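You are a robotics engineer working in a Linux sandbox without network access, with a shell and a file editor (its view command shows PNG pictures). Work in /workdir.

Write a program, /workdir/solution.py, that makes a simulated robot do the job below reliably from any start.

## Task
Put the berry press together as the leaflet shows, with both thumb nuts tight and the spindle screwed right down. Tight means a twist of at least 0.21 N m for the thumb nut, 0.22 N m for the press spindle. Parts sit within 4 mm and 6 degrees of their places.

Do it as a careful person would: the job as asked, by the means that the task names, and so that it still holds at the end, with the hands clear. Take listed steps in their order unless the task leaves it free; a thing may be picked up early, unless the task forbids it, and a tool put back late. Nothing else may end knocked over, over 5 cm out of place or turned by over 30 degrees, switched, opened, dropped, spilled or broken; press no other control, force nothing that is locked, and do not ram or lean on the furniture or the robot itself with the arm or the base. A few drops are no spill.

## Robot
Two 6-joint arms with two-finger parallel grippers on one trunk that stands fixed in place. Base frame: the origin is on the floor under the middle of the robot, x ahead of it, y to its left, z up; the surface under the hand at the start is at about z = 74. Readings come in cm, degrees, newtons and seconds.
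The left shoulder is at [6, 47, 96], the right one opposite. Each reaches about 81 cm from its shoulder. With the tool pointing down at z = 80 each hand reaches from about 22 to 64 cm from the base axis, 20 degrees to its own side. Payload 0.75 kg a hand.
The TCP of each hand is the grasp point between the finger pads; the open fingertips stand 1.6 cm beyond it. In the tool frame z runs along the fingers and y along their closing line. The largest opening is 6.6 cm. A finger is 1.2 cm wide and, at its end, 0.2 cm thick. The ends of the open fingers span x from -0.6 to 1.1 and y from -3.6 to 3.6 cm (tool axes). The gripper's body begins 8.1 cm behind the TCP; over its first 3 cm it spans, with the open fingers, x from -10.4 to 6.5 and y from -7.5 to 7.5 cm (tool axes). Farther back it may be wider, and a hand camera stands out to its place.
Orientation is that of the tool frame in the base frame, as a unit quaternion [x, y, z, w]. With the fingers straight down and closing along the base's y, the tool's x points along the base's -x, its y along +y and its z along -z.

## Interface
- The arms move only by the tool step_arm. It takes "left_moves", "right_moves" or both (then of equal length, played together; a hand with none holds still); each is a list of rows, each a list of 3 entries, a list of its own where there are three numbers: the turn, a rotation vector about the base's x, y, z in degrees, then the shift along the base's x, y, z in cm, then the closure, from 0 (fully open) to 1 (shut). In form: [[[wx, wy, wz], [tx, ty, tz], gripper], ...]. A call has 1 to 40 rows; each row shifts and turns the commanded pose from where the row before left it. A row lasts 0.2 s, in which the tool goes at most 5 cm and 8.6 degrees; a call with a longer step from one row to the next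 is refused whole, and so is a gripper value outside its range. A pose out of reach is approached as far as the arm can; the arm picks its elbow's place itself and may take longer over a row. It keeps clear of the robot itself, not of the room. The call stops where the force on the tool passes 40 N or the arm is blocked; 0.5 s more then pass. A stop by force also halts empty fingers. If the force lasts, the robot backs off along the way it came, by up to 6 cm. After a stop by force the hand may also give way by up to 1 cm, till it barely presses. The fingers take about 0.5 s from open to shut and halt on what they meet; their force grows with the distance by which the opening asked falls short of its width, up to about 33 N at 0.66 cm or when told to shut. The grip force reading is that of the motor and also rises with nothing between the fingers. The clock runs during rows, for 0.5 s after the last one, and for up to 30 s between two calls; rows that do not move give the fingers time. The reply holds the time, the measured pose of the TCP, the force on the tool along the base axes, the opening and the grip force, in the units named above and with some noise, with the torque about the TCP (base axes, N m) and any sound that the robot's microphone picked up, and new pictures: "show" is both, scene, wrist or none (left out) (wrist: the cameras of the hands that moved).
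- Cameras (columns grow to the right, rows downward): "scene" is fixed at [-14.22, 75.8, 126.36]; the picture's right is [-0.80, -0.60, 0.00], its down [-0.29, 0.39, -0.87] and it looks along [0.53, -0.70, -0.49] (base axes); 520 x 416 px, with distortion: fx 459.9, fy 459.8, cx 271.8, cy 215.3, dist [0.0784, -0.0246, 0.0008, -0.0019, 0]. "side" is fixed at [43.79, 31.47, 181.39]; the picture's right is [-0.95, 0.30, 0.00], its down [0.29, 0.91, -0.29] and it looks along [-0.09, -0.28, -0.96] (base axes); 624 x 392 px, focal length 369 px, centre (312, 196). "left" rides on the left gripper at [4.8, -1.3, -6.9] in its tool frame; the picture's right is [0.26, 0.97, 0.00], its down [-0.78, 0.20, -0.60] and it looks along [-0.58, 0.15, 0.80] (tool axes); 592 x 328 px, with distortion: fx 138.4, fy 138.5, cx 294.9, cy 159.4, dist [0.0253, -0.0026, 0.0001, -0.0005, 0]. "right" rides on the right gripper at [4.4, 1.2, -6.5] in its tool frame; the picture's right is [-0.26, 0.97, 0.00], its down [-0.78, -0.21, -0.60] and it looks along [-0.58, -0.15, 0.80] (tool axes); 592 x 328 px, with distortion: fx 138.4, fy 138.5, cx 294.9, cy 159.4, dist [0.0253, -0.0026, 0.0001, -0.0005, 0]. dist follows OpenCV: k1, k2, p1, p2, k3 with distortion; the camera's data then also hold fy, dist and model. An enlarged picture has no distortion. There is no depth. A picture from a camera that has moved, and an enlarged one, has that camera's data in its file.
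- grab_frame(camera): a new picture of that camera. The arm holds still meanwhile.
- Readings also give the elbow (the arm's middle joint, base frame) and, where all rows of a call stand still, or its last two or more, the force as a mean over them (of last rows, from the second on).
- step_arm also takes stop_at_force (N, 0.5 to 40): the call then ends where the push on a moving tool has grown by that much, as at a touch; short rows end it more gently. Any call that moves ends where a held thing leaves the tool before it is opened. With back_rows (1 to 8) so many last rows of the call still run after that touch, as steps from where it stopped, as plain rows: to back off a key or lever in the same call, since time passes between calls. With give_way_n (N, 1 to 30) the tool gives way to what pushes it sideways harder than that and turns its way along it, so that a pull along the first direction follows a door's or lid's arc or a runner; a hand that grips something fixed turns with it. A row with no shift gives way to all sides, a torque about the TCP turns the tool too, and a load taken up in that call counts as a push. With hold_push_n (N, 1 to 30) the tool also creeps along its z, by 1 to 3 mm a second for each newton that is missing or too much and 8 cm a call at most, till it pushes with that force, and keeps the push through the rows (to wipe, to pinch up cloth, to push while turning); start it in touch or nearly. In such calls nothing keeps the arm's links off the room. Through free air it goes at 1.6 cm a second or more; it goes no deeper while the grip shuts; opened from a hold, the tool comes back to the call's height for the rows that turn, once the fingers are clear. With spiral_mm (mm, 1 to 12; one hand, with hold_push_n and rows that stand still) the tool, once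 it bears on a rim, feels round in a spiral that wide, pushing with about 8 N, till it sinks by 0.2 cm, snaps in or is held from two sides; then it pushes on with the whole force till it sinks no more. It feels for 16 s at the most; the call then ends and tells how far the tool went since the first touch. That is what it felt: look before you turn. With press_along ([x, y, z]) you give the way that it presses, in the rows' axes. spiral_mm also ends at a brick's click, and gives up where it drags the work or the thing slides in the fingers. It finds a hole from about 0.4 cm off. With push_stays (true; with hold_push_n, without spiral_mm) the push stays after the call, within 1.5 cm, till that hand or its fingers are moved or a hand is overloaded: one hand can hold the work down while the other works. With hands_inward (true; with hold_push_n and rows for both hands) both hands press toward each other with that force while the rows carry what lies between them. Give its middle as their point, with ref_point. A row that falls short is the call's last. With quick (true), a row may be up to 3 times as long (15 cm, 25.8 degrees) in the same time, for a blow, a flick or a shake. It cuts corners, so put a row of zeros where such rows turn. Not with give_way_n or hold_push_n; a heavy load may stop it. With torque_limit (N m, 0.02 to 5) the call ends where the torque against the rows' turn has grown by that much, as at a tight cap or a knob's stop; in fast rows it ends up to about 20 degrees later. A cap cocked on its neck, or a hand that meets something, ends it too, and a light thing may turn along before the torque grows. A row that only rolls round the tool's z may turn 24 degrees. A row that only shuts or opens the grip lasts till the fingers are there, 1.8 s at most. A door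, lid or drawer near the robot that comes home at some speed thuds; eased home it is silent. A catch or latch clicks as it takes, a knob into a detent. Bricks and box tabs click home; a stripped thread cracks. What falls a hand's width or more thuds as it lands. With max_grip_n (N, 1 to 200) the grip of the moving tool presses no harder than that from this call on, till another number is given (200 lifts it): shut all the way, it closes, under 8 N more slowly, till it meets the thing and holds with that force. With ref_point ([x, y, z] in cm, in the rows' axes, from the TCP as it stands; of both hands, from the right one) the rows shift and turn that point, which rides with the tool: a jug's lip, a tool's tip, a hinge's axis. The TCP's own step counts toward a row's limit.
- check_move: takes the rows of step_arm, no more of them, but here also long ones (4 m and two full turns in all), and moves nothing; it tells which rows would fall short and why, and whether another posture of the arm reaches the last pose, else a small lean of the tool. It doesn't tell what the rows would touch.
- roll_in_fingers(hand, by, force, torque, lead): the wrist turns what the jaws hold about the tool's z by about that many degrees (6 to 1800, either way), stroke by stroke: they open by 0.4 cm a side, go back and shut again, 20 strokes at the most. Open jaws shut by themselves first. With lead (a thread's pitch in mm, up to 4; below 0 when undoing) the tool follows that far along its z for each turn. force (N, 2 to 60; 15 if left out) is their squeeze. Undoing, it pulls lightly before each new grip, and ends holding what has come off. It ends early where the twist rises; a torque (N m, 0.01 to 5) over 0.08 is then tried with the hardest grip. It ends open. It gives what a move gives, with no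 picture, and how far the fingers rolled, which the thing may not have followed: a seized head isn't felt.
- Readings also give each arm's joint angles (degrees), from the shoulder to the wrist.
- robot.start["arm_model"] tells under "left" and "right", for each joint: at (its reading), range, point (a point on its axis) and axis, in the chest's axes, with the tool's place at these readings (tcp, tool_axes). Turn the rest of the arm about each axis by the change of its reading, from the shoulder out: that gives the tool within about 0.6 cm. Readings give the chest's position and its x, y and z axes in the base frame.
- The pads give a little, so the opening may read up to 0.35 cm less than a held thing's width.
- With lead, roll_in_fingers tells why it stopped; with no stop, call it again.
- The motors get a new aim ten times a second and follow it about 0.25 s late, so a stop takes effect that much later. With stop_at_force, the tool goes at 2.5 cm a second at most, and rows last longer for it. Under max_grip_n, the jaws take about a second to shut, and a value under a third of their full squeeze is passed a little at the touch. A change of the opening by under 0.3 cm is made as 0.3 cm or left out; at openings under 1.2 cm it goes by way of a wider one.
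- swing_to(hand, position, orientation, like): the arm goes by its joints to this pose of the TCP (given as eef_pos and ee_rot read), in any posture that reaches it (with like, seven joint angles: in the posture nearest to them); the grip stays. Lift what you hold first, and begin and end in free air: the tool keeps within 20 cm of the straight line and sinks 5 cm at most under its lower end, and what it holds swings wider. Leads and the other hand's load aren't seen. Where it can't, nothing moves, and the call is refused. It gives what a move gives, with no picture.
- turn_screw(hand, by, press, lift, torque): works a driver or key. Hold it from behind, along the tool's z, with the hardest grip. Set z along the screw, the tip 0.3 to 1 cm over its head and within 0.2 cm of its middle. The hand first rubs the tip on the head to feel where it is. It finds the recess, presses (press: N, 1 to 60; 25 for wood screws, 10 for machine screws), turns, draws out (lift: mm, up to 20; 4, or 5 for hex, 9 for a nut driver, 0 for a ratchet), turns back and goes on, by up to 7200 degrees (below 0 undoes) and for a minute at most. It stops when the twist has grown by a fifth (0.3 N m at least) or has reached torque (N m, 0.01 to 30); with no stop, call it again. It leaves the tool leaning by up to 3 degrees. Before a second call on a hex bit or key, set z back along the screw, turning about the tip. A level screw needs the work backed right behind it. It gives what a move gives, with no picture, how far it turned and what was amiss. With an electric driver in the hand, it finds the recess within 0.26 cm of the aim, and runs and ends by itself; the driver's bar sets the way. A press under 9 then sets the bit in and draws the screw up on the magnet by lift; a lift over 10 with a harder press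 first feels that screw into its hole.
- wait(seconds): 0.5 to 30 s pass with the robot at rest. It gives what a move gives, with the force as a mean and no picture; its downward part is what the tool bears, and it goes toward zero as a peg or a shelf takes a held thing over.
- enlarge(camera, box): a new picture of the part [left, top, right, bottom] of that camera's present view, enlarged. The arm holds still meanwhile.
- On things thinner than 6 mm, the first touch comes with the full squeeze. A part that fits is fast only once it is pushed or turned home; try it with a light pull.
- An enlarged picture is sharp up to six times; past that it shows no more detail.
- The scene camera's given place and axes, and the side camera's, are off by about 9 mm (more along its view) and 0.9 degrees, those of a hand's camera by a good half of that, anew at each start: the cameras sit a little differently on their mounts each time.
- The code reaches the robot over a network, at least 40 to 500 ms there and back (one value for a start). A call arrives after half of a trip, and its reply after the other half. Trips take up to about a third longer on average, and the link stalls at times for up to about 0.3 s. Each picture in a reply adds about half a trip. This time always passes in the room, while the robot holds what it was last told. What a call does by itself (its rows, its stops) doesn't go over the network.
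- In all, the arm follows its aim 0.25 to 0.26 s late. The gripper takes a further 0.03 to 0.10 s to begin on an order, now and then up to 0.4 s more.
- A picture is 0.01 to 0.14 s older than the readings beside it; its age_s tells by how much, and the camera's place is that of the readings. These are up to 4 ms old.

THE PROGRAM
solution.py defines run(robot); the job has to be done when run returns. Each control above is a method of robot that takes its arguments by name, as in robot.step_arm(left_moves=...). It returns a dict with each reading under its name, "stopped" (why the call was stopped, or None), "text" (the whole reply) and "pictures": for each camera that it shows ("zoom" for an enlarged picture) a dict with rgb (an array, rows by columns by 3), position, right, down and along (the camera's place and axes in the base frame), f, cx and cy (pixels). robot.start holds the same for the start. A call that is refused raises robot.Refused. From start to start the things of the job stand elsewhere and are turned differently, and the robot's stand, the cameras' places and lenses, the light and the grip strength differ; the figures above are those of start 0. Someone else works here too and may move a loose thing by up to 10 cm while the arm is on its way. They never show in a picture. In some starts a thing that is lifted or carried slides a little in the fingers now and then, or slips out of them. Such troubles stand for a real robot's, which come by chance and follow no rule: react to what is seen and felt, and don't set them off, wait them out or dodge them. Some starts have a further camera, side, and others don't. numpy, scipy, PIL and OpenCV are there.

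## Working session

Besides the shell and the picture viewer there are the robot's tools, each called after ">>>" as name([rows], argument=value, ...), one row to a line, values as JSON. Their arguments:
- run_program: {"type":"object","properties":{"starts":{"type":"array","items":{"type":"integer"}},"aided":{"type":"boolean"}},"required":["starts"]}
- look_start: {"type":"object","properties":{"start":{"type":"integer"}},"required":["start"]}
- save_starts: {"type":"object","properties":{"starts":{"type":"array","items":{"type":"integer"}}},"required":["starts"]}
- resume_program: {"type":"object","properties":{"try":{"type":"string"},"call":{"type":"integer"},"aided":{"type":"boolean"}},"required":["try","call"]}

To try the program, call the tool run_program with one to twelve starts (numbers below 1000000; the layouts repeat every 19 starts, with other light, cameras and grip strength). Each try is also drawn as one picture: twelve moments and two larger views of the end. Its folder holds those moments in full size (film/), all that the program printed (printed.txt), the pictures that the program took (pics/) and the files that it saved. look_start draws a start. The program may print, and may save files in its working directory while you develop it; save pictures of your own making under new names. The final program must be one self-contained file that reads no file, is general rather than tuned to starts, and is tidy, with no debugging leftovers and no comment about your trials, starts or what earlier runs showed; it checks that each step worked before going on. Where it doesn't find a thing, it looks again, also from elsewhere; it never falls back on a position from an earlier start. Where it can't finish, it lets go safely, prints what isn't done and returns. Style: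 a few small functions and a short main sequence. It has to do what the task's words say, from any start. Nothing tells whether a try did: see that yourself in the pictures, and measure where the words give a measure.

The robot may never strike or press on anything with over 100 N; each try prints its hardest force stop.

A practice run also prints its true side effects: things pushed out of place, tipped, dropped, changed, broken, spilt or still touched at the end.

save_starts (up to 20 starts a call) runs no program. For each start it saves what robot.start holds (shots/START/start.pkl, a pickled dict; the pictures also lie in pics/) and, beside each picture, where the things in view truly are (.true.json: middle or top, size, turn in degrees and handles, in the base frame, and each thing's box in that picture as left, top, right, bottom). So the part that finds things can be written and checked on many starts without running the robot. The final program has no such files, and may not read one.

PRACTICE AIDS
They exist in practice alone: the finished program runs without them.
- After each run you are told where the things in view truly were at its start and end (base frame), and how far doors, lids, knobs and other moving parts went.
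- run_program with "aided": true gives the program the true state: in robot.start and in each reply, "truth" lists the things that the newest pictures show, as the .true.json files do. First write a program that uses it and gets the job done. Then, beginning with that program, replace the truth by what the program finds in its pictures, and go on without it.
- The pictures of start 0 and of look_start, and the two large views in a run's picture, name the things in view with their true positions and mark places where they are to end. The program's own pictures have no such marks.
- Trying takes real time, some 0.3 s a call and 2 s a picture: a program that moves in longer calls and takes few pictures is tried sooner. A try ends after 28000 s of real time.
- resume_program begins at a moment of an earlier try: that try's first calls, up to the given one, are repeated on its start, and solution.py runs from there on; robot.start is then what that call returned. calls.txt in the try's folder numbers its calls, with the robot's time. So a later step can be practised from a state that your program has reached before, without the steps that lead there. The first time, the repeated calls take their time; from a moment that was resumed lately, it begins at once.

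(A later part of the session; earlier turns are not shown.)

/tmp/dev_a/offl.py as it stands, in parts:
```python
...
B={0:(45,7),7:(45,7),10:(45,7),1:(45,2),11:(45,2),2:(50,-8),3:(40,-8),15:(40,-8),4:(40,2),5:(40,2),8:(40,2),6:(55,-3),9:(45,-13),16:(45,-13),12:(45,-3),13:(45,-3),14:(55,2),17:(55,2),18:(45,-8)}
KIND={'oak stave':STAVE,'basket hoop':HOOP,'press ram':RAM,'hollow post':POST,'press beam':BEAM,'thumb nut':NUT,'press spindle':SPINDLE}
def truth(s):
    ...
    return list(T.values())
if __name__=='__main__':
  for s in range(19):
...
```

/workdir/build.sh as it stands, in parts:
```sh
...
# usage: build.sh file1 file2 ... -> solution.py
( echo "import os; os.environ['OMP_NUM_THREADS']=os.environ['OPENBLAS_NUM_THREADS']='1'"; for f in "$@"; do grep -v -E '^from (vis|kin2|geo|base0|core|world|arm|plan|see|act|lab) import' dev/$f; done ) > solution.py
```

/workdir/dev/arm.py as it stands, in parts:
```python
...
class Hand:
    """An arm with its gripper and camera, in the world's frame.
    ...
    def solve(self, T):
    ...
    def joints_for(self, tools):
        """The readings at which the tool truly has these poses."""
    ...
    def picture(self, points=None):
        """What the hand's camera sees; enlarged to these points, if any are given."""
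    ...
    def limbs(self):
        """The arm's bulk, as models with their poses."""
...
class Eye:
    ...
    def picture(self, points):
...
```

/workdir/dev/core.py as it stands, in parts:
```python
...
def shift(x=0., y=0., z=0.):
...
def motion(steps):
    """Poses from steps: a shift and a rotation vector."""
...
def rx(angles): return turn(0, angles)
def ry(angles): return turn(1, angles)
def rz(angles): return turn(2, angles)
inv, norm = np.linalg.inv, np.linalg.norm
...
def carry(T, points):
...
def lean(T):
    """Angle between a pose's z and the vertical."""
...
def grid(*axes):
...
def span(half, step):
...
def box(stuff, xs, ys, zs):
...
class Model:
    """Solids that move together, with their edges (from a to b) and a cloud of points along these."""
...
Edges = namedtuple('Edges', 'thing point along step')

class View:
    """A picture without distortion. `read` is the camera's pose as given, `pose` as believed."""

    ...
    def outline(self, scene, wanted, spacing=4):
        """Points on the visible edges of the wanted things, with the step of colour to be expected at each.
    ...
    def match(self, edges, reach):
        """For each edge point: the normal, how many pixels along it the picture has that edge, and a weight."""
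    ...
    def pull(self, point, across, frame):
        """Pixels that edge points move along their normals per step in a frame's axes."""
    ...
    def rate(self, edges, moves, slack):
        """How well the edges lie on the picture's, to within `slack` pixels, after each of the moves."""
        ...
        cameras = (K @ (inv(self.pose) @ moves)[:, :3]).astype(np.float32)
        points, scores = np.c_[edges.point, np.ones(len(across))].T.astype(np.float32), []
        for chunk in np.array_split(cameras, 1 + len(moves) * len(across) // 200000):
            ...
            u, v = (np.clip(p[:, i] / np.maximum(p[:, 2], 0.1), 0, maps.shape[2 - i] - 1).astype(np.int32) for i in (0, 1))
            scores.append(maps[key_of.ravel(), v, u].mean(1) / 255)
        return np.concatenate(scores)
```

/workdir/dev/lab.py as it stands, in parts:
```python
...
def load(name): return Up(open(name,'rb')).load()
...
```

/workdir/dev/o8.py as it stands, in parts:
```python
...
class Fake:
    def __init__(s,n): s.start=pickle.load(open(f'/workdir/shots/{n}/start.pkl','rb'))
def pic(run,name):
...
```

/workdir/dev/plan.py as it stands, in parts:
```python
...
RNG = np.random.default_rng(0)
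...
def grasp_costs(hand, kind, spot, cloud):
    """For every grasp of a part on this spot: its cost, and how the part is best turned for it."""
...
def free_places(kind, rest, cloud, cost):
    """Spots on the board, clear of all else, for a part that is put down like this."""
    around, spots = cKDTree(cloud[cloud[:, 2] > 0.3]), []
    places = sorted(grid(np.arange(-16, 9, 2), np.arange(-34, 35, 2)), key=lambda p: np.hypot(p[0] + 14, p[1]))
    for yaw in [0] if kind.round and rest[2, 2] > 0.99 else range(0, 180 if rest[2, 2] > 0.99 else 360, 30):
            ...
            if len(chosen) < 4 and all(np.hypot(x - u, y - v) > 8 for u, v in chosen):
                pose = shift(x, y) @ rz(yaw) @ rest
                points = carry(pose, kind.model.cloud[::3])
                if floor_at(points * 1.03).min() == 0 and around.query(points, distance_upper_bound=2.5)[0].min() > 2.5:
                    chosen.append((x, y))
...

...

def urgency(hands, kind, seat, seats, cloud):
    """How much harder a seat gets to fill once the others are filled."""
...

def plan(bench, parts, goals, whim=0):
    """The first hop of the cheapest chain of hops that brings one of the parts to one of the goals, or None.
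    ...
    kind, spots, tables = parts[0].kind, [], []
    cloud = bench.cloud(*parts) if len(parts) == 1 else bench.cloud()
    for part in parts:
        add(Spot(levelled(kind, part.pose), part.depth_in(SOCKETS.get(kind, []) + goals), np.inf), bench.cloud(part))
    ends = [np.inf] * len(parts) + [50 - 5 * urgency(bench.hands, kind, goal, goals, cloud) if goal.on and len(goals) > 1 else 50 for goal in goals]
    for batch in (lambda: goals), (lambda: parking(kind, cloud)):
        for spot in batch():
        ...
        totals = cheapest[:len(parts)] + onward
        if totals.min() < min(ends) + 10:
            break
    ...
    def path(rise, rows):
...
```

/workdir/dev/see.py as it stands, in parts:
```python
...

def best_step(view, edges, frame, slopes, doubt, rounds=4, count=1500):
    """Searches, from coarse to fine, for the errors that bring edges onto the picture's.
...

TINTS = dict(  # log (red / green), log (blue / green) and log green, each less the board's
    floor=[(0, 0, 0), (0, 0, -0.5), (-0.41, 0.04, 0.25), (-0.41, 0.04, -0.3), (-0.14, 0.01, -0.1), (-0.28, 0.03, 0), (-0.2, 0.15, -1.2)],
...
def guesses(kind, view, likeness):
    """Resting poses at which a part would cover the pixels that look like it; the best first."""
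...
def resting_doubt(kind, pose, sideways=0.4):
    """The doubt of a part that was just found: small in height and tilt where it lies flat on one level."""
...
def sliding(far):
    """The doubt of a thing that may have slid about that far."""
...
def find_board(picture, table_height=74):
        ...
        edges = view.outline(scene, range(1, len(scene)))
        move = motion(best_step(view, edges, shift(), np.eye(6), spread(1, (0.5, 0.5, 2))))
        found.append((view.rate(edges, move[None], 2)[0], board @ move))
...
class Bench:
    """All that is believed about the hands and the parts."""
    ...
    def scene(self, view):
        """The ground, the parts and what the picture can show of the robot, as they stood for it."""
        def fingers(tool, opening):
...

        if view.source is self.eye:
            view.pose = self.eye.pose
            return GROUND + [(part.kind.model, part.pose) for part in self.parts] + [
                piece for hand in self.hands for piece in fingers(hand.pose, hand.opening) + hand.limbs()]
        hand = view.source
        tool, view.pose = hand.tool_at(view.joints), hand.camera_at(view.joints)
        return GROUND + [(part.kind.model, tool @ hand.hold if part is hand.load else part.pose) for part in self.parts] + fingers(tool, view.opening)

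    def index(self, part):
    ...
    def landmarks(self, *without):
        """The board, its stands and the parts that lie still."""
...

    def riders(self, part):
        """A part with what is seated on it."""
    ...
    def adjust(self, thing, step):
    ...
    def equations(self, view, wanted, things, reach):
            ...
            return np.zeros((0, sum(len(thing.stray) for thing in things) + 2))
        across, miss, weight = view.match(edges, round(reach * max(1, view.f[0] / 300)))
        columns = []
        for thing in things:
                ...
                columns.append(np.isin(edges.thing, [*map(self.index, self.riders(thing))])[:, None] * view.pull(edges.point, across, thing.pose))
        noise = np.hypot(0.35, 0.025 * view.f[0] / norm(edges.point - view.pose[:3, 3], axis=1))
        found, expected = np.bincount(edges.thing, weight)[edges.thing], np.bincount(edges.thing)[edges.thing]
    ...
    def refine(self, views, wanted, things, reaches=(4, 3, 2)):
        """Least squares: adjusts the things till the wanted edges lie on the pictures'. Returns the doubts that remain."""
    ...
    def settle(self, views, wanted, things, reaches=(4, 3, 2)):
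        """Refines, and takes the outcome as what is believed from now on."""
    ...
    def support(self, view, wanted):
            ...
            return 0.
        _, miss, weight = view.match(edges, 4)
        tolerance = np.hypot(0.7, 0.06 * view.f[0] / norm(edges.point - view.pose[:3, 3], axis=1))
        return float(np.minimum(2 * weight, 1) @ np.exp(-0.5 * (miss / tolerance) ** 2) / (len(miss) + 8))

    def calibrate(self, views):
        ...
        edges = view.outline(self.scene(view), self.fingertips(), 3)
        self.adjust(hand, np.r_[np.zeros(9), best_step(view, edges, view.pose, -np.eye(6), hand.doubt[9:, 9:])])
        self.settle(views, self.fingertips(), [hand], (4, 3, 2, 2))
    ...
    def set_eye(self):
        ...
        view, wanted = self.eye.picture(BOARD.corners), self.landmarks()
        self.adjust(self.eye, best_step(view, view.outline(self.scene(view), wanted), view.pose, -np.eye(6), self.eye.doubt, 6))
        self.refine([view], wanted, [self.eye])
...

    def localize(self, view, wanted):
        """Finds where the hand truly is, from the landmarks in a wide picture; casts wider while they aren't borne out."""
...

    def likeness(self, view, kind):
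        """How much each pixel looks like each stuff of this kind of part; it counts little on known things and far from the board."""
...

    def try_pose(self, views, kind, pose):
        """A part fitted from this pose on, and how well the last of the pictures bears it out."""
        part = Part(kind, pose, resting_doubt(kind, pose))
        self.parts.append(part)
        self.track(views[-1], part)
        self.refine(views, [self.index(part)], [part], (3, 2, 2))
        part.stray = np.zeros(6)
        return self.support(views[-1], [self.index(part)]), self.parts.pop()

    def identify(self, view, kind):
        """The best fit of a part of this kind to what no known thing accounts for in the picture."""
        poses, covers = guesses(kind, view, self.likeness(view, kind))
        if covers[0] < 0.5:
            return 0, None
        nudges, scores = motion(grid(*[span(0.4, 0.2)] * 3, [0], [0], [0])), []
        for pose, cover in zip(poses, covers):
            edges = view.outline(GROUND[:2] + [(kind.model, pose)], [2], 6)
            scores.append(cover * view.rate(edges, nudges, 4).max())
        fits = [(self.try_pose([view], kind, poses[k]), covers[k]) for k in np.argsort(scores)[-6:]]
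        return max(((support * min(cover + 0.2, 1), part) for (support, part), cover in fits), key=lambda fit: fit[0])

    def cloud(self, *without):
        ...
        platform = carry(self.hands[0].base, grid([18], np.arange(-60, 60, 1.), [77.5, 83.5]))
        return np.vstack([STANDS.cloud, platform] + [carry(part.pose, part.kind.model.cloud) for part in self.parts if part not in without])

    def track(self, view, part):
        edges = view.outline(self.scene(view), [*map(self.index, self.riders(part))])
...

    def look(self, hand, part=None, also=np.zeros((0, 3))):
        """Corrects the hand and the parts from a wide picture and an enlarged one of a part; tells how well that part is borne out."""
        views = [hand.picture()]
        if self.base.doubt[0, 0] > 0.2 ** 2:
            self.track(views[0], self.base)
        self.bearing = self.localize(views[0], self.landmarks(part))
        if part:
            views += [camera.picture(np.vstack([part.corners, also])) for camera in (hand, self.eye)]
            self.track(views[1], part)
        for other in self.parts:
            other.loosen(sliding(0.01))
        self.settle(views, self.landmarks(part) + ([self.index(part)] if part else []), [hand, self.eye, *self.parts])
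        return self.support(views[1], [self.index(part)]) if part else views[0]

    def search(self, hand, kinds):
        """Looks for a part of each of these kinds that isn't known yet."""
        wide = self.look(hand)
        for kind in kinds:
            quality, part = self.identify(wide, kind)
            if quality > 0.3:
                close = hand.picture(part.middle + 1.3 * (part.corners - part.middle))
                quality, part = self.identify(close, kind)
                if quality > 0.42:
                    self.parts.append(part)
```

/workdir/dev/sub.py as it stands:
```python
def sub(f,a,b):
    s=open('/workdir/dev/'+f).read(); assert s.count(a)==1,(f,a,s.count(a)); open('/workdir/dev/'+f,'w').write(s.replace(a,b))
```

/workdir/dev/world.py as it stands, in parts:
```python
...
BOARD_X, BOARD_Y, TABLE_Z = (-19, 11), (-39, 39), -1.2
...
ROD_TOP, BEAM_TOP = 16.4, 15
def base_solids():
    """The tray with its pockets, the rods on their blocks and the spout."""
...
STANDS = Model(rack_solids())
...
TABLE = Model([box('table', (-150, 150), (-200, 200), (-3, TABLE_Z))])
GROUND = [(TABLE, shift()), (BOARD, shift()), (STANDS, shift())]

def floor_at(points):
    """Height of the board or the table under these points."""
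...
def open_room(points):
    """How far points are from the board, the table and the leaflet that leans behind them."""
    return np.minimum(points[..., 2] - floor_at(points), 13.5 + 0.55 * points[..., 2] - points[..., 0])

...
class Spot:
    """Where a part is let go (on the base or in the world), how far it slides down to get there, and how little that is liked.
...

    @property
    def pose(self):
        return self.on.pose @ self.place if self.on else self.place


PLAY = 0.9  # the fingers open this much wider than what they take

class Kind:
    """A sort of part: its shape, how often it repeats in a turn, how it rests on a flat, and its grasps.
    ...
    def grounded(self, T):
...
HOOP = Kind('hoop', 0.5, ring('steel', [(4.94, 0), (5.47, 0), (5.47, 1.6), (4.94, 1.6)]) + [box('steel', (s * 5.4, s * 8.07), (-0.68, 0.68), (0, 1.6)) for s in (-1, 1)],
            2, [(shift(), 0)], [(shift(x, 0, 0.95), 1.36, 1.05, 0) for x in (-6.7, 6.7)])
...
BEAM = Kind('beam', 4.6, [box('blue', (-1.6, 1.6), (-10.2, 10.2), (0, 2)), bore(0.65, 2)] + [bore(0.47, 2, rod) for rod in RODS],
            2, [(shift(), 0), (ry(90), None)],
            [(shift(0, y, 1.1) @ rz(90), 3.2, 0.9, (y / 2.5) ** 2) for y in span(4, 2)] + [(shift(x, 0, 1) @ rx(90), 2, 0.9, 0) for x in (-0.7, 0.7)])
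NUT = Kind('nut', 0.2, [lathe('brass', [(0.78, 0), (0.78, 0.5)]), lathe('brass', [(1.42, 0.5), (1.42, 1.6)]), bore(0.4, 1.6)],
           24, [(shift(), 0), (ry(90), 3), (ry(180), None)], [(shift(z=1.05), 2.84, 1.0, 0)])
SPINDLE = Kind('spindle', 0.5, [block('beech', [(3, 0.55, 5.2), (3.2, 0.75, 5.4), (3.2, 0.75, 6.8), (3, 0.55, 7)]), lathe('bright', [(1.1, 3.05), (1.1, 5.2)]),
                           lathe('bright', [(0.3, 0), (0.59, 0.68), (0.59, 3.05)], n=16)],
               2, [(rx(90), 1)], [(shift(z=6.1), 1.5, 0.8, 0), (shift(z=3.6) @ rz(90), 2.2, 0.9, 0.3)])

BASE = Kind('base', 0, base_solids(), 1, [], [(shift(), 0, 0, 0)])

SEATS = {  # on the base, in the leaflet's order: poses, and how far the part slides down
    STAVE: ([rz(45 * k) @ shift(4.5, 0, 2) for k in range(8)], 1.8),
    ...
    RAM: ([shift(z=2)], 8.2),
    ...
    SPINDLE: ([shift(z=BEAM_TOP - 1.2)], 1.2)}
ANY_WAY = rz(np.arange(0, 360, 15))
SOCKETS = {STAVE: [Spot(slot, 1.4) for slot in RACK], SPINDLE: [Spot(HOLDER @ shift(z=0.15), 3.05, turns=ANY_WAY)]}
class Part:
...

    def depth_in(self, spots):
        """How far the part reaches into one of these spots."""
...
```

View /tmp/a.png

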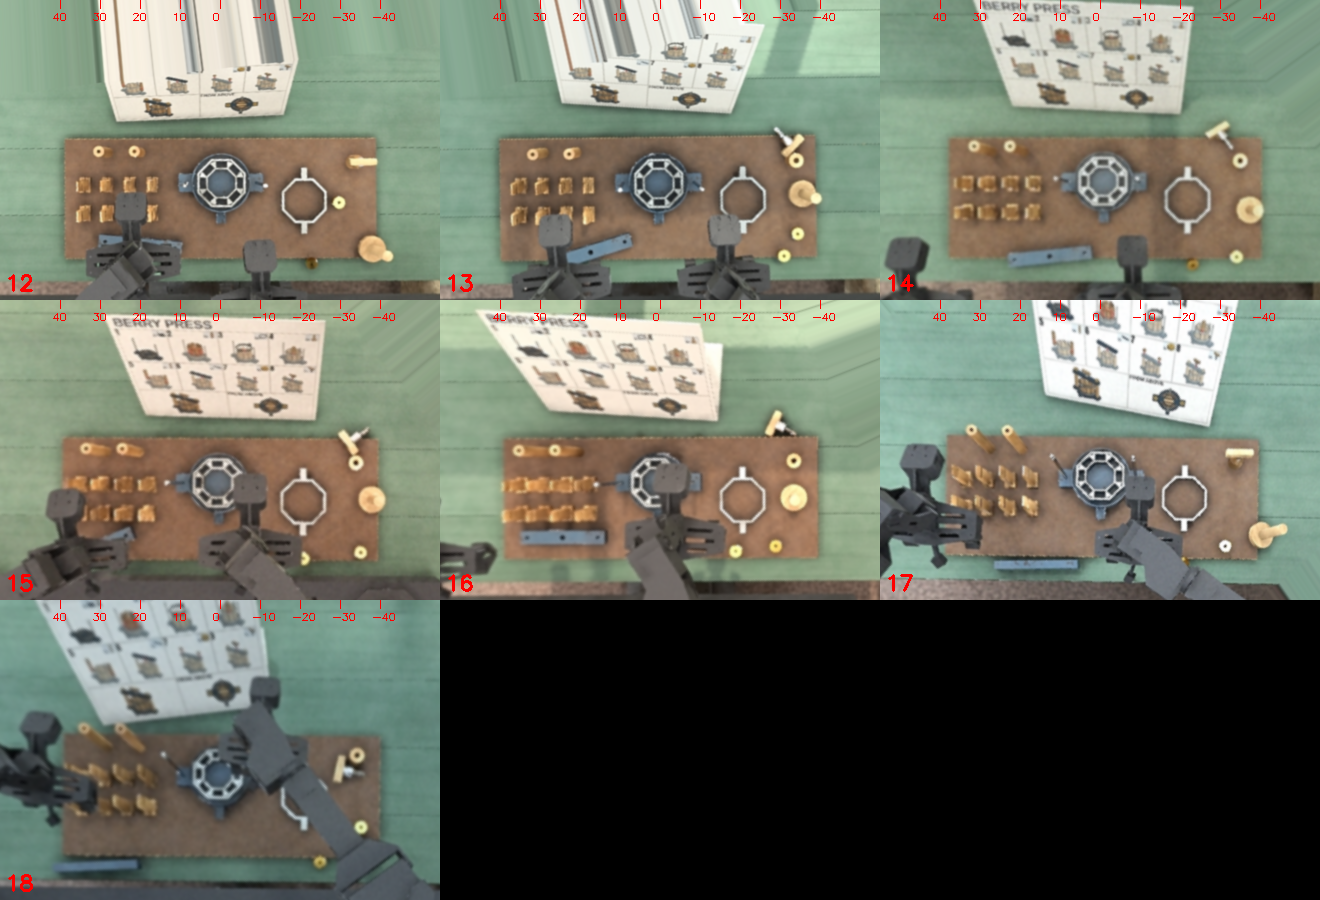

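```bash
cd /workdir/dev; mkdir -p /tmp/dev_b; cp *.py /tmp/dev_b; cat > /tmp/ed.py <<'E'
import sys; sys.path.insert(0,'/workdir/dev')
from sub import sub
sub('world.py',"""    return np.minimum(points[..., 2] - floor_at(points), 13.5 + 0.55 * points[..., 2] - points[..., 0])""",
"""    x, y, z = np.moveaxis(points, -1, 0)
    return np.minimum(z - floor_at(points), 13.5 + 0.55 * z + 2 * np.maximum(-26 - y, 0) - x)""")
sub('world.py',"PLAY = 0.9 ","PLAY = 0.8 ")
sub('world.py',"""            [(shift(0, y, 1.1) @ rz(90), 3.2, 0.9, (y / 2.5) ** 2) for y in span(4, 2)] + [(shift(x, 0, 1) @ rx(90), 2, 0.9, 0) for x in (-0.7, 0.7)])""",
"""            [(shift(0, y, 1.1) @ rz(90), 3.2, 0.9, (y / 2) ** 2) for y in span(4, 2)] + [(shift(z=1.5) @ rz(90), 3.2, 1.05, 2)]
            + [(shift(x, 0, 1) @ rx(90), 2, 0.9, 0) for x in (-0.7, 0.7)])""")
sub('world.py',"""[(shift(z=6.1), 1.5, 0.8, 0), (shift(z=3.6) @ rz(90), 2.2, 0.9, 0.3)])""",
"""[(shift(z=6.2), 1.5, 0.95, 0), (shift(z=3.6) @ rz(90), 2.2, 0.9, 0.3)]
               + [(shift(x, 0, 6.1) @ rx(90), 1.8, 1.1, 1) for x in (-2.5, 2.5)])""")
sub('world.py',"BASE = Kind('base', 0, base_solids(), 1, [], [(shift(), 0, 0, 0)])","BASE = Kind('base', 0, base_solids(), 1, [], [(shift(-8.9, 0, 1.6), 2.22, 0.8, 0)])")
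sub('world.py',"""ANY_WAY =""","""THREADS = {NUT: (0.15, BEAM_TOP), SPINDLE: (0.25, BEAM_TOP - 3.05)}  # the pitch, and the height at which the part is tight
ANY_WAY =""")
sub('world.py',"""GROUND = [""","""PLATFORM = Model([box('dark', (-20, 18), (-60, 60), (77.5, 83.5))])  # the robot's own, in its base frame
GROUND = [""")
s=open('plan.py').read()
a=s.index('def urgency'); b=s.index('def plan(')
s=s[:a]+'''def filling_order(bench, kind):
    """The seats of this kind, ordered so that the ones that are filled first hinder the others least."""
    def cost(seat):
        filled = np.vstack([cloud] + [carry(other.pose, kind.model.cloud) for other in seats if other is not seat])
        return min(min(grasp_costs(hand, kind, seat, filled)[0] + kind.costs) for hand in bench.hands)

    seats, cloud, order = list(bench.seats[kind]), bench.cloud(*bench.loose(kind)), []
    while seats:
        order.insert(0, min(seats, key=cost))
        seats.remove(order[0])
    return order


def footprint(places):
    """A tree of the level points that the base covers at these places."""
    low = BASE.model.cloud[BASE.model.cloud[:, 2] < 2.1][::3, :2]
    return cKDTree((np.asarray(places)[:, None] + low).reshape(-1, 2))


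def work_place(bench):
    """Where the base has to stand for one arm to reach all of it from above, and which parts lie on its way there."""
    def blocks(points):
        return way.query(points[:, :2], distance_upper_bound=2)[0].min() < 2

    here, options = bench.base.pose[:2, 3], []
    places = grid(np.arange(-11.5, 0.1, 0.5), span(14, 0.5))
    reach = np.min([norm(places - carry(hand.base, hand.shoulder)[:2], axis=1) for hand in bench.hands], axis=0)
    costs = np.maximum(reach - 53, 0) ** 2 + 0.25 * norm(places - here, axis=1)
    for k in np.argsort(costs):
        if options and costs[k] > min(options)[0]:
            break
        way = footprint(np.linspace(here, places[k], 12))
        if not blocks(STANDS.cloud):
            options.append((costs[k] + 2 * sum(blocks(part.cloud) for part in bench.loose()), *places[k]))
    place = min(options)[1:]
    way = footprint(np.linspace(here, place, 12))
    return shift(*place), [part for part in bench.loose() if blocks(part.cloud)], way.data


'''+s[b:]
open('plan.py','w').write(s)
sub('plan.py',"""    cloud = bench.cloud(*parts) if len(parts) == 1 else bench.cloud()""","""    cloud = bench.cloud(*bench.riders(parts[0])) if len(parts) == 1 else bench.cloud()""")
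sub('plan.py',"""    ends = [np.inf] * len(parts) + [50 - 5 * urgency(bench.hands, kind, goal, goals, cloud) if goal.on and len(goals) > 1 else 50 for goal in goals]
""","""    ends = [np.inf] * len(parts) + [0] * len(goals)
""")
sub('plan.py',"if totals.min() < min(ends) + 10:","if totals.min() < 10:")
sub('world.py',"""    def depth_in(""","""    @property
    def cloud(self):
        return carry(self.pose, self.kind.model.cloud)

    def depth_in(""")
sub('see.py',"""    def riders(self, part):""","""    def loose(self, kind=None):
        \"\"\"The parts (of one kind) that aren't in the press yet.\"\"\"
        return [part for part in self.parts[1:] if not part.seat and kind in (None, part.kind)]

    def riders(self, part):""")
sub('see.py',"[carry(part.pose, part.kind.model.cloud) for part in self.parts if part not in without]","[part.cloud for part in self.parts if part not in without]")
E
python /tmp/ed.py; cat > offl2.py <<'E'
import os; os.environ['OMP_NUM_THREADS']=os.environ['OPENBLAS_NUM_THREADS']='1'
from offl import *
from see import *
class Fake:
    def __init__(s,n): s.start=pickle.load(open(f'/workdir/shots/{n}/start.pkl','rb'))
def parts_of(s):
    out=[Part(BASE,shift(),0)]
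    for t in truth(s):
        k=KIND[t['name']]; c=np.array(t['centre'])-[*B[s],75.2]; R=rz(t['yaw']+(90 if k in(HOOP,BEAM) else 0))
        if k is SPINDLE and t['tilt']: R=R@rx(t['tilt'])
        elif t['tilt']: R=(rx(t['tilt']*-np.sign(c[1])) if abs(c[1])>38 else ry(-t['tilt']))@R
        out.append(Part(k,shift(*c)@R@shift(*-k.model.middle),0))
    return out
def bench_of(s):
    b=Bench.__new__(Bench); base=shift(-B[s][0],-B[s][1],-75.2); b.hands=[Hand(Fake(s),h,base) for h in('left','right')]; b.parts=parts_of(s); b.base=b.parts[0]
    b.seats={kind: [Spot(place, rise, on=b.base, turns=ANY_WAY if kind is SPINDLE else None) for place in places] for kind, (places, rise) in SEATS.items()}
    return b
def tell(hop):
    if hop is None: return ' NONE'
    part=hop.part; u,v=part.pose@hop.grasp,(hop.spot.pose@hop.turn)@hop.grasp; q=hop.hand.joints_for(v)
    return f" {hop.hand.side[0].upper()}{hop.width*10:.0f}/{180-lean(u):.0f}"+(f">{180-lean(v):.0f}" if abs(lean(u)-lean(v))>3 else '')+(f"e{q[2]:.0f}" if q[2]<33 else '')+(f"p{q[4]:.0f}" if q[4]<25 else '')
if __name__=='__main__':
 only=[a for a in sys.argv[1:] if not a.isdigit()]
 for s in (int(a) for a in sys.argv[1:] if a.isdigit()):
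    t0=time.time(); b=bench_of(s); place,blockers,way=work_place(b); line=f'{s} {B[s]} {place[:2,3]}'
    for p in blockers:
        hop=plan(b,[p],free_places(p.kind,p.kind.parks[0][0],np.vstack([b.cloud(p),np.c_[way,np.ones(len(way))]]),0)); line+=' '+p.kind.name+tell(hop)
        if hop: p.pose=hop.spot.pose@hop.turn
    if norm(place[:2,3])>0: line+=' BASE'+tell(plan(b,[b.base],[Spot(place)]))
    b.base.pose=place
    for kind,seats in b.seats.items():
        if not only or kind.name in only:
          line+=f' {kind.name.upper()}:'
          for seat in filling_order(b,kind):
            for n in range(5):
              parts=b.loose(kind); goals=[seat]
              if kind is BEAM and lean(parts[0].pose)>60: goals=free_places(BEAM,BEAM.grounded(ry(45)),b.cloud(*parts),0)
              hop=plan(b,parts,goals); line+=tell(hop)
              if hop is None: break
              part=hop.part; part.pose=(hop.spot.pose@hop.turn)
              if hop.spot is seat: part.seat=hop.spot; line+=f'#{seats.index(hop.spot)}'; break
              elif hop.spot in goals: part.pose=shift(*part.middle[:2])@rz(np.degrees(np.arctan2(-part.pose[0,1],part.pose[1,1])))
        for x,p in zip([x for x in seats if not any(p.seat is x for p in b.parts)],b.loose(kind)): p.seat,p.pose=x,x.pose
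    if norm(place[:2,3])>0: line+=' BACK'+tell(plan(b,[b.base],[Spot(shift())]))
    print(line,f'{time.time()-t0:.0f}s',flush=True)
E
(python offl2.py 0 1 2 3 4 5 6 7 8 > /tmp/o1 2>&1 &  python offl2.py 9 10 11 12 13 14 15 16 17 18 > /tmp/o2 2>&1; wait); cat /tmp/o1 /tmp/o2
```

```text
0 (45, 7) [-2.  2.] BASE L22/0 STAVE: L25/8#7 L8/0#6 L25/0#1 L8/0#2 L14/8#0 L14/15#3 L14/8#5 L14/15#4 HOOP: R14/0 L14/0#0 RAM: R24/38#0 POST: L24/22#1 L24/0#0 BEAM: L32/8#0 NUT: R28/15#1 R28/0 L28/0#0 SPINDLE: R22/15>75#0 BACK L22/22 12s
1 (45, 2) [-6.5  3. ] beam L32/0 BASE L22/0 STAVE: L25/8#6 L14/15#7 L25/8#2 L14/7#1 L14/0#0 L14/15#3 L14/8#5 L25/8 L14/0#4 HOOP: R14/7#0 RAM: R24/22#0 POST: L24/22#1 L24/0#0 BEAM: L32/0#0 NUT: R28/8>30#1 R28/8>45#0 SPINDLE: R18/0 R22/15>75#0 BACK R22/22 13s
2 (50, -8) [-5.5 -2.5] BASE R22/0 STAVE: L14/8 R25/8#1 L14/45#2 L14/8 R25/0#7 L14/8 R8/0#6 L14/8 R14/8#0 L14/38e31#5 L14/8 R14/8#3 L14/8 R14/0#4 HOOP: R14/0#0 RAM: R24/16>8#0 POST: L24/30#0 L24/15 R24/0#1 BEAM: R32/30#0 NUT: R28/2>22#0 R28/0#1 SPINDLE: R18/0 R22/22>68#0 BACK R22/22 21s
3 (40, -8) [0. 0.] STAVE: R25/22#6 L14/0 R14/15#7 L25/15#2 L14/0 R14/8#1 L14/30#5 L14/0 R14/0#0 L14/0 R14/8#3 L14/15#4 HOOP: R14/0#0 RAM: R24/0#0 POST: L24/22#0 L24/0 R24/0#1 BEAM: L32/15 R32/0#0 NUT: R28/15#0 R28/15#1 SPINDLE: R22/15>75#0 21s
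4 (40, 2) [-2.   2.5] BASE L22/0 STAVE: L25/8#6 L14/15#7 L25/0#2 L14/7#1 L14/0#0 L14/15#3 L14/8#5 L14/15#4 HOOP: R14/7#0 RAM: R24/22#0 POST: L24/22#1 L24/0#0 BEAM: L32/15#0 NUT: R28/7#1 R28/15 L28/22>68#0 SPINDLE: R15/22#0 BACK R22/22 12s
5 (40, 2) [-2.   2.5] BASE L22/0 STAVE: L25/8#6 L14/15#7 L25/0#2 L14/7#1 L14/0#0 L14/15#3 L14/8#5 L14/15#4 HOOP: R14/7#0 RAM: R24/22#0 POST: L24/22#1 L24/0#0 BEAM: L32/0#0 NUT: R28/0#1 R28/23p19 L28/22>68#0 SPINDLE: R22/15>75#0 BACK R22/22 14s
6 (55, -3) [ -6.  -12.5] BASE R22/8 STAVE: L14/0 R25/22#1 L14/0 R14/30#2 L14/15 R25/8#7 L14/15 R8/0#6 L14/15 R14/8#0 L14/15 R14/8#5 L14/15 R14/8#3 L14/15 R14/8#4 HOOP: R14/9>0#0 RAM: R24/8#0 POST: L24/45p23#0 L24/22 R24/8#1 BEAM: L32/0 R32/8#0 NUT: R28/2>22#0 R28/0#1 SPINDLE: R15/8#0 BACK R22/22 18s
7 (45, 7) [-2.  2.] BASE L22/0 STAVE: L25/8#7 L8/0#6 L25/0#1 L8/0#2 L14/8#0 L14/15#3 L14/8#5 L14/15#4 HOOP: R14/0 L14/8#0 RAM: R24/14>38#0 POST: L24/22#1 L24/0#0 BEAM: L32/18>0#0 NUT: L28/15#1 R28/0 L28/0#0 SPINDLE: R18/0 L22/15>75#0 BACK L22/22 14s
8 (40, 2) [-2.   2.5] BASE L22/0 STAVE: L25/8#6 L14/15#7 L25/0#2 L14/7#1 L14/0#0 L14/15#3 L14/8#5 L14/15#4 HOOP: R14/8#0 RAM: R24/11>22#0 POST: L24/22#1 L24/0#0 BEAM: L32/0#0 NUT: R28/0#1 R28/18>68#0 SPINDLE: R15/22#0 BACK R22/22 10s
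9 (45, -13) [0. 0.] STAVE: R25/15#7 R14/38#6 R25/30#2 L14/0 R14/15#1 L14/0 R14/15#0 L14/0 R14/22#5 L14/0 R14/22#3 L14/0 R14/15#4 HOOP: R14/0#0 RAM: R24/0#0 POST: L24/30#0 L24/8 R24/0#1 BEAM: L32/0 R32/0#0 NUT: R28/15#0 R28/3>52#1 SPINDLE: R18/0 R22/22>68#0 22s
10 (45, 7) [-2.  2.] BASE L22/0 STAVE: L25/8#7 L8/0#6 L25/0#1 L8/0#2 L14/8#0 L14/15#3 L14/8#5 L14/15#4 HOOP: R14/0 L14/8#0 RAM: R24/24>38#0 POST: L24/22#1 L24/0#0 BEAM: L32/0#0 NUT: L28/15#1 R28/0 L28/0#0 SPINDLE: R18/0 L22/15>75#0 BACK L22/22 14s
11 (45, 2) [-6.5  3. ] BASE L22/0 STAVE: L25/8#6 L14/15#7 L25/8#2 L14/7#1 L14/0#0 L14/15#3 L14/8#5 L25/8 L14/0#4 HOOP: R14/7#0 RAM: R24/9>22#0 POST: L24/22#1 L24/0#0 BEAM: L32/32>0#0 NUT: R28/8#1 R28/8 L28/7#0 SPINDLE: R15/22#0 BACK R22/22 12s
12 (45, -3) [-6.  -2.5] BASE R22/0 STAVE: L25/30#7 L14/0 R8/0#6 L25/7#2 L14/0 R14/8#1 L14/0 R14/0#0 L14/22#5 L8/0e31#3 L14/15#4 HOOP: R14/0#0 RAM: R24/0#0 POST: L24/15#0 L24/0 R24/0#1 BEAM: L32/30#0 NUT: R28/1>22#0 R28/0#1 SPINDLE: R15/8#0 BACK L22/22 17s
13 (45, -3) [-6.  -2.5] BASE R22/0 STAVE: L25/30#7 L14/22 R8/0#6 L25/7#2 L14/22 R14/15#1 L14/22 R14/0#0 L14/22#5 L8/0e31#3 L14/15#4 HOOP: R14/0#0 RAM: R24/0#0 POST: L24/15#0 L24/22 R24/0#1 BEAM: R32/30#0 NUT: R28/15#0 R28/0#1 SPINDLE: R22/15>75#0 BACK L22/22 16s
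14 (55, 2) [-11.5 -11.5] hoop NONE BASE R22/30 STAVE: L25/30 R25/30#1 L14/38#2 L25/45#7 L14/0 R14/45#6 NONE L14/38#5 L25/45p18#3 L25/52e28#4 HOOP: R14/8#0 RAM: R24/8#0 POST: L24/30#0 L24/15 R24/30#1 BEAM: R32/38#0 NUT: R28/0>22#0 R28/0#1 SPINDLE: NONE BACK R22/30 16s
15 (40, -8) [0. 0.] STAVE: R25/22#6 L14/0 R14/15#7 L14/38#2 L14/0 R14/8#1 L14/30#5 L14/0 R14/0#0 L14/0 R14/8#3 L14/15#4 HOOP: R14/0#0 RAM: R24/0#0 POST: L24/22#0 L24/0 R24/0#1 BEAM: L32/30#0 NUT: R28/15#0 R28/15#1 SPINDLE: R22/15>75#0 20s
16 (45, -13) [0. 0.] STAVE: R25/15#7 R14/38#6 R25/30#2 L14/0 R14/15#1 L14/0 R14/15#0 L14/0 R14/22#5 L14/0 R14/22#3 L14/0 R14/15#4 HOOP: R14/0#0 RAM: R24/0#0 POST: L24/30#0 L24/8 R24/0#1 BEAM: R32/22#0 NUT: R28/15#0 R28/0#1 SPINDLE: R22/6>15 R22/15>75#0 21s
17 (55, 2) [-11.5 -11.5] hoop R14/0 BASE R22/30 STAVE: L14/0 R25/22#1 L14/38#2 L14/0 R25/22#7 L14/8 R14/38#6 L14/15 R14/15#0 L14/38#5 L14/15 R14/15#3 L14/15 R14/15#4 HOOP: R14/0#0 RAM: R24/14>8#0 POST: L24/30#0 L24/15 R24/15#1 BEAM: L20/2>45 L32/45#0 NUT: R28/22>30#0 R28/0#1 SPINDLE: R15/8#0 BACK R22/30 17s
18 (45, -8) [-1.5 -1.5] BASE R22/0 STAVE: R25/22#1 L14/38#2 R25/38#7 L14/8 R8/0#6 L14/0 R14/8#0 L14/38#5 L14/0 R14/8#3 L14/8 R14/0#4 HOOP: R14/0#0 RAM: R24/7#0 POST: L24/30#0 L24/0 R24/8#1 BEAM: L20/3>45 R32/30#0 NUT: R28/5>30#0 R28/0#1 SPINDLE: R18/0 R22/15>75#0 BACK R22/22 21s
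```

```bash
cd /workdir/dev; cat > /tmp/ed.py <<'E'
import sys; sys.path.insert(0,'/workdir/dev')
from sub import sub
# ---- core
sub('core.py','''class View:
''','''def balance(across):
    """Weights by which edges of each direction count about alike, however long they are."""
    way = np.round(np.arctan2(across[:, 1], across[:, 0]) * 6 / np.pi).astype(int) % 6
    weight = (np.bincount(way)[way] + len(way) / 20 + 2) ** -0.7
    return weight / weight.sum()


class View:
''')
sub('core.py',"""        points, scores = np.c_[edges.point, np.ones(len(across))].T.astype(np.float32), []""","""        points, weights, scores = np.c_[edges.point, np.ones(len(across))].T.astype(np.float32), np.float32(balance(across) / 255), []""")
sub('core.py',"maps[key_of.ravel(), v, u].mean(1) / 255","maps[key_of.ravel(), v, u] @ weights")
# ---- see
s=open('see.py').read()
a=s.index('def best_step'); b=s.index('TINTS = dict')
s=s[:a]+'''def best_step(sights, frame, slopes, doubt, rounds=4, count=1500):
    """Searches, from coarse to fine, for the errors that bring edges onto the pictures'. sights: pairs of a view and edges.

    The edges move by `slopes @ errors` in the frame's axes; `doubt` is the errors' covariance."""
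    root = np.linalg.cholesky(doubt + 1e-9 * np.eye(len(doubt)))
    sights = [(view, Edges(*(x[::1 + len(edges.point) // 250] for x in edges))) for view, edges in sights if len(edges.point) >= 8]
    sways = [norm(view.pull(edges.point, view.across(edges.point, edges.along), frame) @ slopes @ root, axis=1).mean() for view, edges in sights]
    pool, size = np.zeros((1, len(doubt))), 1.3
    for _ in range(rounds if sights else 0):
        draws = np.vstack([pool, pool[RNG.integers(len(pool), size=count)] + size * RNG.standard_normal((count, len(doubt)))])
        steps = draws @ (slopes @ root).T
        moves = frame @ motion(steps) @ inv(frame)
        scores = sum(view.rate(edges, moves, max(2, 2 ** round(np.log2(0.5 * size * sway + 1e-9)))) * min(len(edges.point), 60)
                     for (view, edges), sway in zip(sights, sways))
        seen = np.linalg.pinv(slopes @ root, 1e-3) @ steps.T
        pool = seen.T[np.argsort(-scores * np.exp(-(seen ** 2).sum(0) / 150))[:25]]
        size *= 0.45
    return root @ pool[0]


'''+s[b:]
a=s.index('    def localize'); b=s.index('    def likeness')
s=s[:a]+'''    def pin(self, thing, views, wanted, widenings, enough):
        """Searches for a hand's errors or a part's pose; casts wider, by one more doubt after the other, till the support is enough."""
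        def restore(states):
            for other, state in zip(things, states):
                vars(other).update(state)

        things, tried = self.hands + self.parts, []
        start, doubt = [dict(vars(other)) for other in things], thing.doubt + 1e-8 * np.eye(len(thing.stray))
        for more in [0, *widenings]:
            restore(start)
            thing.doubt = doubt + more
            sights = [(view, view.outline(self.scene(view), wanted)) for view in views]
            frame, slopes = (views[0].pose, -thing.slopes(thing.camera_at)) if thing in self.hands else (thing.pose, np.eye(6))
            self.adjust(thing, best_step(sights, frame, slopes, thing.doubt, *((6, 2500) if tried or np.trace(doubt) > 150 else (3, 600))))
            self.refine(views, wanted, [thing])
            counts = np.minimum([len(edges.point) for _, edges in sights], 60)
            support = counts @ [self.support(view, wanted) for view in views] / max(counts.sum(), 1)
            tried.append((support - min(thing.stray @ np.linalg.solve(doubt, thing.stray) / 300, 0.15), support, [dict(vars(other)) for other in things]))
            if tried[-1][0] > enough or counts.sum() < 50:
                break
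        _, support, states = max(tried, key=lambda t: t[0])
        restore(states)
        return support

'''+s[b:]
a=s.index('    def try_pose'); b=s.index('    def cloud')
s=s[:a]+'''    def try_pose(self, views, kind, pose):
        """A part fitted from this pose on, and how well the pictures bear it out."""
        part = Part(kind, pose, resting_doubt(kind, pose))
        self.parts.append(part)
        support = self.pin(part, views, [self.index(part)], [], 1)
        part.stray = np.zeros(6)
        return support, self.parts.pop()

    def identify(self, views, kind):
        """The best fit of a part of this kind to what no known thing accounts for in the first picture."""
        poses, covers = guesses(kind, views[0], self.likeness(views[0], kind))
        if covers[0] < 0.5:
            return 0, None
        nudges, scores = motion(grid(*[span(0.4, 0.2)] * 3, [0], [0], [0])), []
        for pose, cover in zip(poses, covers):
            edges = views[0].outline(GROUND[:2] + [(kind.model, pose)], [2], 6)
            scores.append(cover * views[0].rate(edges, nudges, 4).max())
        fits = [(self.try_pose(views, kind, poses[k]), covers[k]) for k in np.argsort(scores)[-6:]]
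        return max(((support * min(cover + 0.2, 1), part) for (support, part), cover in fits), key=lambda fit: fit[0])

'''+s[b:]
a=s.index('    def track')
s=s[:a]+'''    def look(self, hand, part=None, also=np.zeros((0, 3))):
        """Corrects the hand and the parts from a wide picture and enlarged ones of a part; tells how well that part is borne out."""
        views, press = [hand.picture()], self.riders(self.base)
        shaky = self.base.doubt[0, 0] > 0.3 ** 2
        self.bearing = self.pin(hand, views, self.landmarks(part, *press * bool(shaky)), [hand.first_doubt * (k / 6) ** 2 for k in range(1, 7)], 0.4)
        if part:
            views += [camera.picture(np.vstack([part.corners, also])) for camera in (hand, self.eye)]
        if shaky or self.support(views[0], [self.index(self.base)]) < 0.3:
            self.pin(self.base, views, [*map(self.index, press)], [sliding(1), sliding(4)], 0.4)
        if part not in (None, self.base):
            self.pin(part, views[1:], [self.index(part)], [8 * part.doubt, 35 * part.doubt], 0.5)
        for other in self.parts:
            other.loosen(sliding(0.01))
        self.settle(views, self.landmarks(part) + ([self.index(part)] if part else []), [hand, self.eye, *self.parts])
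        return max(self.support(view, [self.index(part)]) for view in views[1:]) if part else views[0]

    def search(self, hand, kinds):
        """Looks for a part of each of these kinds that isn't known yet."""
        wide = self.look(hand)
        for kind in kinds:
            quality, part = self.identify([wide], kind)
            if quality > 0.3:
                quality, part = self.identify([camera.picture(part.middle + 1.3 * (part.corners - part.middle)) for camera in (hand, self.eye)], kind)
                if quality > 0.4:
                    self.parts.append(part)
'''
open('see.py','w').write(s)
sub('see.py',"best_step(view, edges, shift(), np.eye(6)","best_step([(view, edges)], shift(), np.eye(6)")
sub('see.py',"best_step(view, edges, view.pose, -np.eye(6), hand.doubt[9:, 9:])","best_step([(view, edges)], view.pose, -np.eye(6), hand.doubt[9:, 9:])")
sub('see.py',"best_step(view, view.outline(self.scene(view), wanted), view.pose","best_step([(view, view.outline(self.scene(view), wanted))], view.pose")
sub('see.py',"""        across, miss, weight = view.match(edges, round(reach * max(1, view.f[0] / 300)))
""","""        sharpness = view.f[0] / norm(edges.point - view.pose[:3, 3], axis=1)
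        across, miss, weight = view.match(edges, round(reach * np.clip(0.1 * np.median(sharpness), 1, 3)))
""")
sub('see.py',"noise = np.hypot(0.35, 0.025 * view.f[0] / norm(edges.point - view.pose[:3, 3], axis=1))","noise = np.hypot(0.35, 0.025 * sharpness)")
sub('see.py',"""        _, miss, weight = view.match(edges, 4)
        tolerance""","""        across, miss, weight = view.match(edges, 4)
        tolerance""")
sub('see.py',"""        return float(np.minimum(2 * weight, 1) @ np.exp(-0.5 * (miss / tolerance) ** 2) / (len(miss) + 8))""",
"""        return float(np.minimum(2 * weight, 1) * np.exp(-0.5 * (miss / tolerance) ** 2) @ balance(across) * len(miss) / (len(miss) + 8))""")
sub('see.py',"""        if view.source is self.eye:
            view.pose = self.eye.pose
            return GROUND + [(part.kind.model, part.pose) for part in self.parts] + [
                piece for hand in self.hands for piece in fingers(hand.pose, hand.opening) + hand.limbs()]
""","""        platform = [(PLATFORM, self.hands[0].base)]
        if view.source is self.eye:
            view.pose = self.eye.pose
            arms = [piece for hand in self.hands for piece in fingers(hand.pose, hand.opening) + hand.limbs()]
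            return GROUND + [(part.kind.model, part.pose) for part in self.parts] + arms + platform
""")
sub('see.py',"for part in self.parts] + fingers(tool, view.opening)","for part in self.parts] + fingers(tool, view.opening) + platform")
# ---- plan
sub('plan.py',"""    places = sorted(grid(np.arange(-16, 9, 2), np.arange(-34, 35, 2)), key=lambda p: np.hypot(p[0] + 14, p[1]))""",
"""    places = sorted(grid(np.arange(-22, 9, 2), np.arange(-48, 49, 2)), key=lambda p: np.hypot(p[0] + 12, p[1]) - 20 * floor_at(p))""")
sub('plan.py',"""                pose = shift(x, y) @ rz(yaw) @ rest
                points = carry(pose, kind.model.cloud[::3])
                if floor_at(points * 1.03).min() == 0 and around.query(points, distance_upper_bound=2.5)[0].min() > 2.5:""",
"""                pose = shift(x, y, floor_at(np.array([x, y]))) @ rz(yaw) @ rest
                points = carry(pose, kind.model.cloud[::3])
                flat = np.ptp(floor_at(points * [[[0.96]], [[1.04]]])) == 0 and -24.5 < points[:, 0].min() and points[:, 0].max() < BOARD_X[1]
                if flat and around.query(points, distance_upper_bound=2.5)[0].min() > 2.5:""")
sub('plan.py','"""Spots on the board, clear','"""Spots on the board or the table, clear')
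sub('plan.py',"""    places = grid(np.arange(-11.5, 0.1, 0.5), span(14, 0.5))
    reach = np.min([norm(places - carry(hand.base, hand.shoulder)[:2], axis=1) for hand in bench.hands], axis=0)
    costs = np.maximum(reach - 53, 0) ** 2 + 0.25 * norm(places - here, axis=1)
""","""    places = grid(np.arange(-13.5, 0.1, 0.5), span(14, 0.5))
    reach = np.array([norm(places - carry(hand.base, hand.shoulder)[:2], axis=1) for hand in bench.hands])
    costs = (np.maximum(reach - 53, 0) ** 2 + [[0], [1]]).min(0) + 0.25 * norm(places - here, axis=1)
""")
E
python /tmp/ed.py; sed -i 's/        hop=plan(b,\[p\],free_places(p.kind,p.kind.parks\[0\]\[0\],/        hop=plan(b,[p],free_places(p.kind,p.kind.parks[0][0] if lean(p.pose)<60 or p.kind is not BEAM else BEAM.grounded(ry(45)),/' offl2.py
(python offl2.py 14 1 2 6  > /tmp/o1 2>&1 &  python offl2.py 17 12 18 > /tmp/o2 2>&1; wait); cat /tmp/o1 /tmp/o2
```

```text
14 (55, 2) [-11.5 -11.5] hoop R14/0 BASE R22/30 STAVE: L25/30 R25/30#1 L14/38#2 L25/45#7 L14/0 R14/45#6 NONE L14/38#5 L25/45p18#3 L25/52e28#4 HOOP: R14/0#0 RAM: R24/8#0 POST: L24/30#0 L24/15 R24/30#1 BEAM: R32/38#0 NUT: R28/0>22#0 R28/0#1 SPINDLE: R22/23>45 L22/22>68#0 BACK R22/30 17s
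1 (45, 2) [-6.5  3. ] beam L32/0 BASE L22/0 STAVE: L25/8#6 L14/15#7 L25/8#2 L14/7#1 L14/0#0 L14/15#3 L14/8#5 L25/8 L14/0#4 HOOP: R14/7#0 RAM: R24/22#0 POST: L24/22#1 L24/0#0 BEAM: L32/0#0 NUT: R28/8>30#1 R28/8>45#0 SPINDLE: R18/0 R22/15>75#0 BACK R22/22 13s
2 (50, -8) [-5.5 -2.5] BASE R22/0 STAVE: L14/8 R25/8#1 L14/45#2 L14/8 R25/0#7 L14/8 R8/0#6 L14/8 R14/8#0 L14/38e31#5 L14/8 R14/8#3 L14/8 R14/0#4 HOOP: R14/0#0 RAM: R24/16>8#0 POST: L24/30#0 L24/15 R24/0#1 BEAM: R32/30#0 NUT: R28/2>22#0 R28/0#1 SPINDLE: R18/0 R22/15>75#0 BACK R22/22 19s
6 (55, -3) [ -6.  -12.5] BASE R22/8 STAVE: L14/0 R25/22#1 L14/0 R14/30#2 L14/0 R25/22#7 L14/0 R14/38#6 L14/0 R14/15#0 L14/0 R14/22#5 L14/8 R14/22#3 L25/22 R14/8#4 HOOP: R14/9>0#0 RAM: R24/8#0 POST: L24/45p23#0 L24/22 R24/8#1 BEAM: L32/0 R32/8#0 NUT: R28/2>22#0 R28/0#1 SPINDLE: R15/8#0 BACK R22/22 18s
17 (55, 2) [-11.5 -11.5] hoop R14/0 BASE R22/30 STAVE: L14/0 R25/38p17#1 L14/38#2 L25/45#7 L14/0 R14/38#6 NONE L14/38#5 L25/45p18#3 L25/52e28#4 HOOP: R14/0#0 RAM: R24/14>8#0 POST: L24/30#0 L24/15 R24/30#1 BEAM: L20/10>45 L32/38#0 NUT: R28/22>30#0 R28/0#1 SPINDLE: R15/8#0 BACK R22/30 16s
12 (45, -3) [-6.  -2.5] BASE R22/0 STAVE: L25/30#7 L14/0 R8/0#6 L25/7#2 L14/0 R14/8#1 L14/0 R14/0#0 L14/22#5 L8/0e31#3 L14/15#4 HOOP: R14/0#0 RAM: R24/0#0 POST: L24/15#0 L24/0 R24/0#1 BEAM: L32/30#0 NUT: R28/1>22#0 R28/0#1 SPINDLE: R15/8#0 BACK L22/22 15s
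18 (45, -8) [-1.5 -1.5] BASE R22/0 STAVE: R25/22#1 L14/38#2 R25/38#7 L14/0 R8/0#6 L14/0 R14/8#0 L14/38#5 L14/0 R14/8#3 L14/0 R14/0#4 HOOP: R14/0#0 RAM: R24/7#0 POST: L24/30#0 L24/0 R24/8#1 BEAM: L20/3>45 L32/38#0 NUT: R28/5>30#0 R28/0#1 SPINDLE: R18/0 R22/15>75#0 BACK R22/22 21s
```

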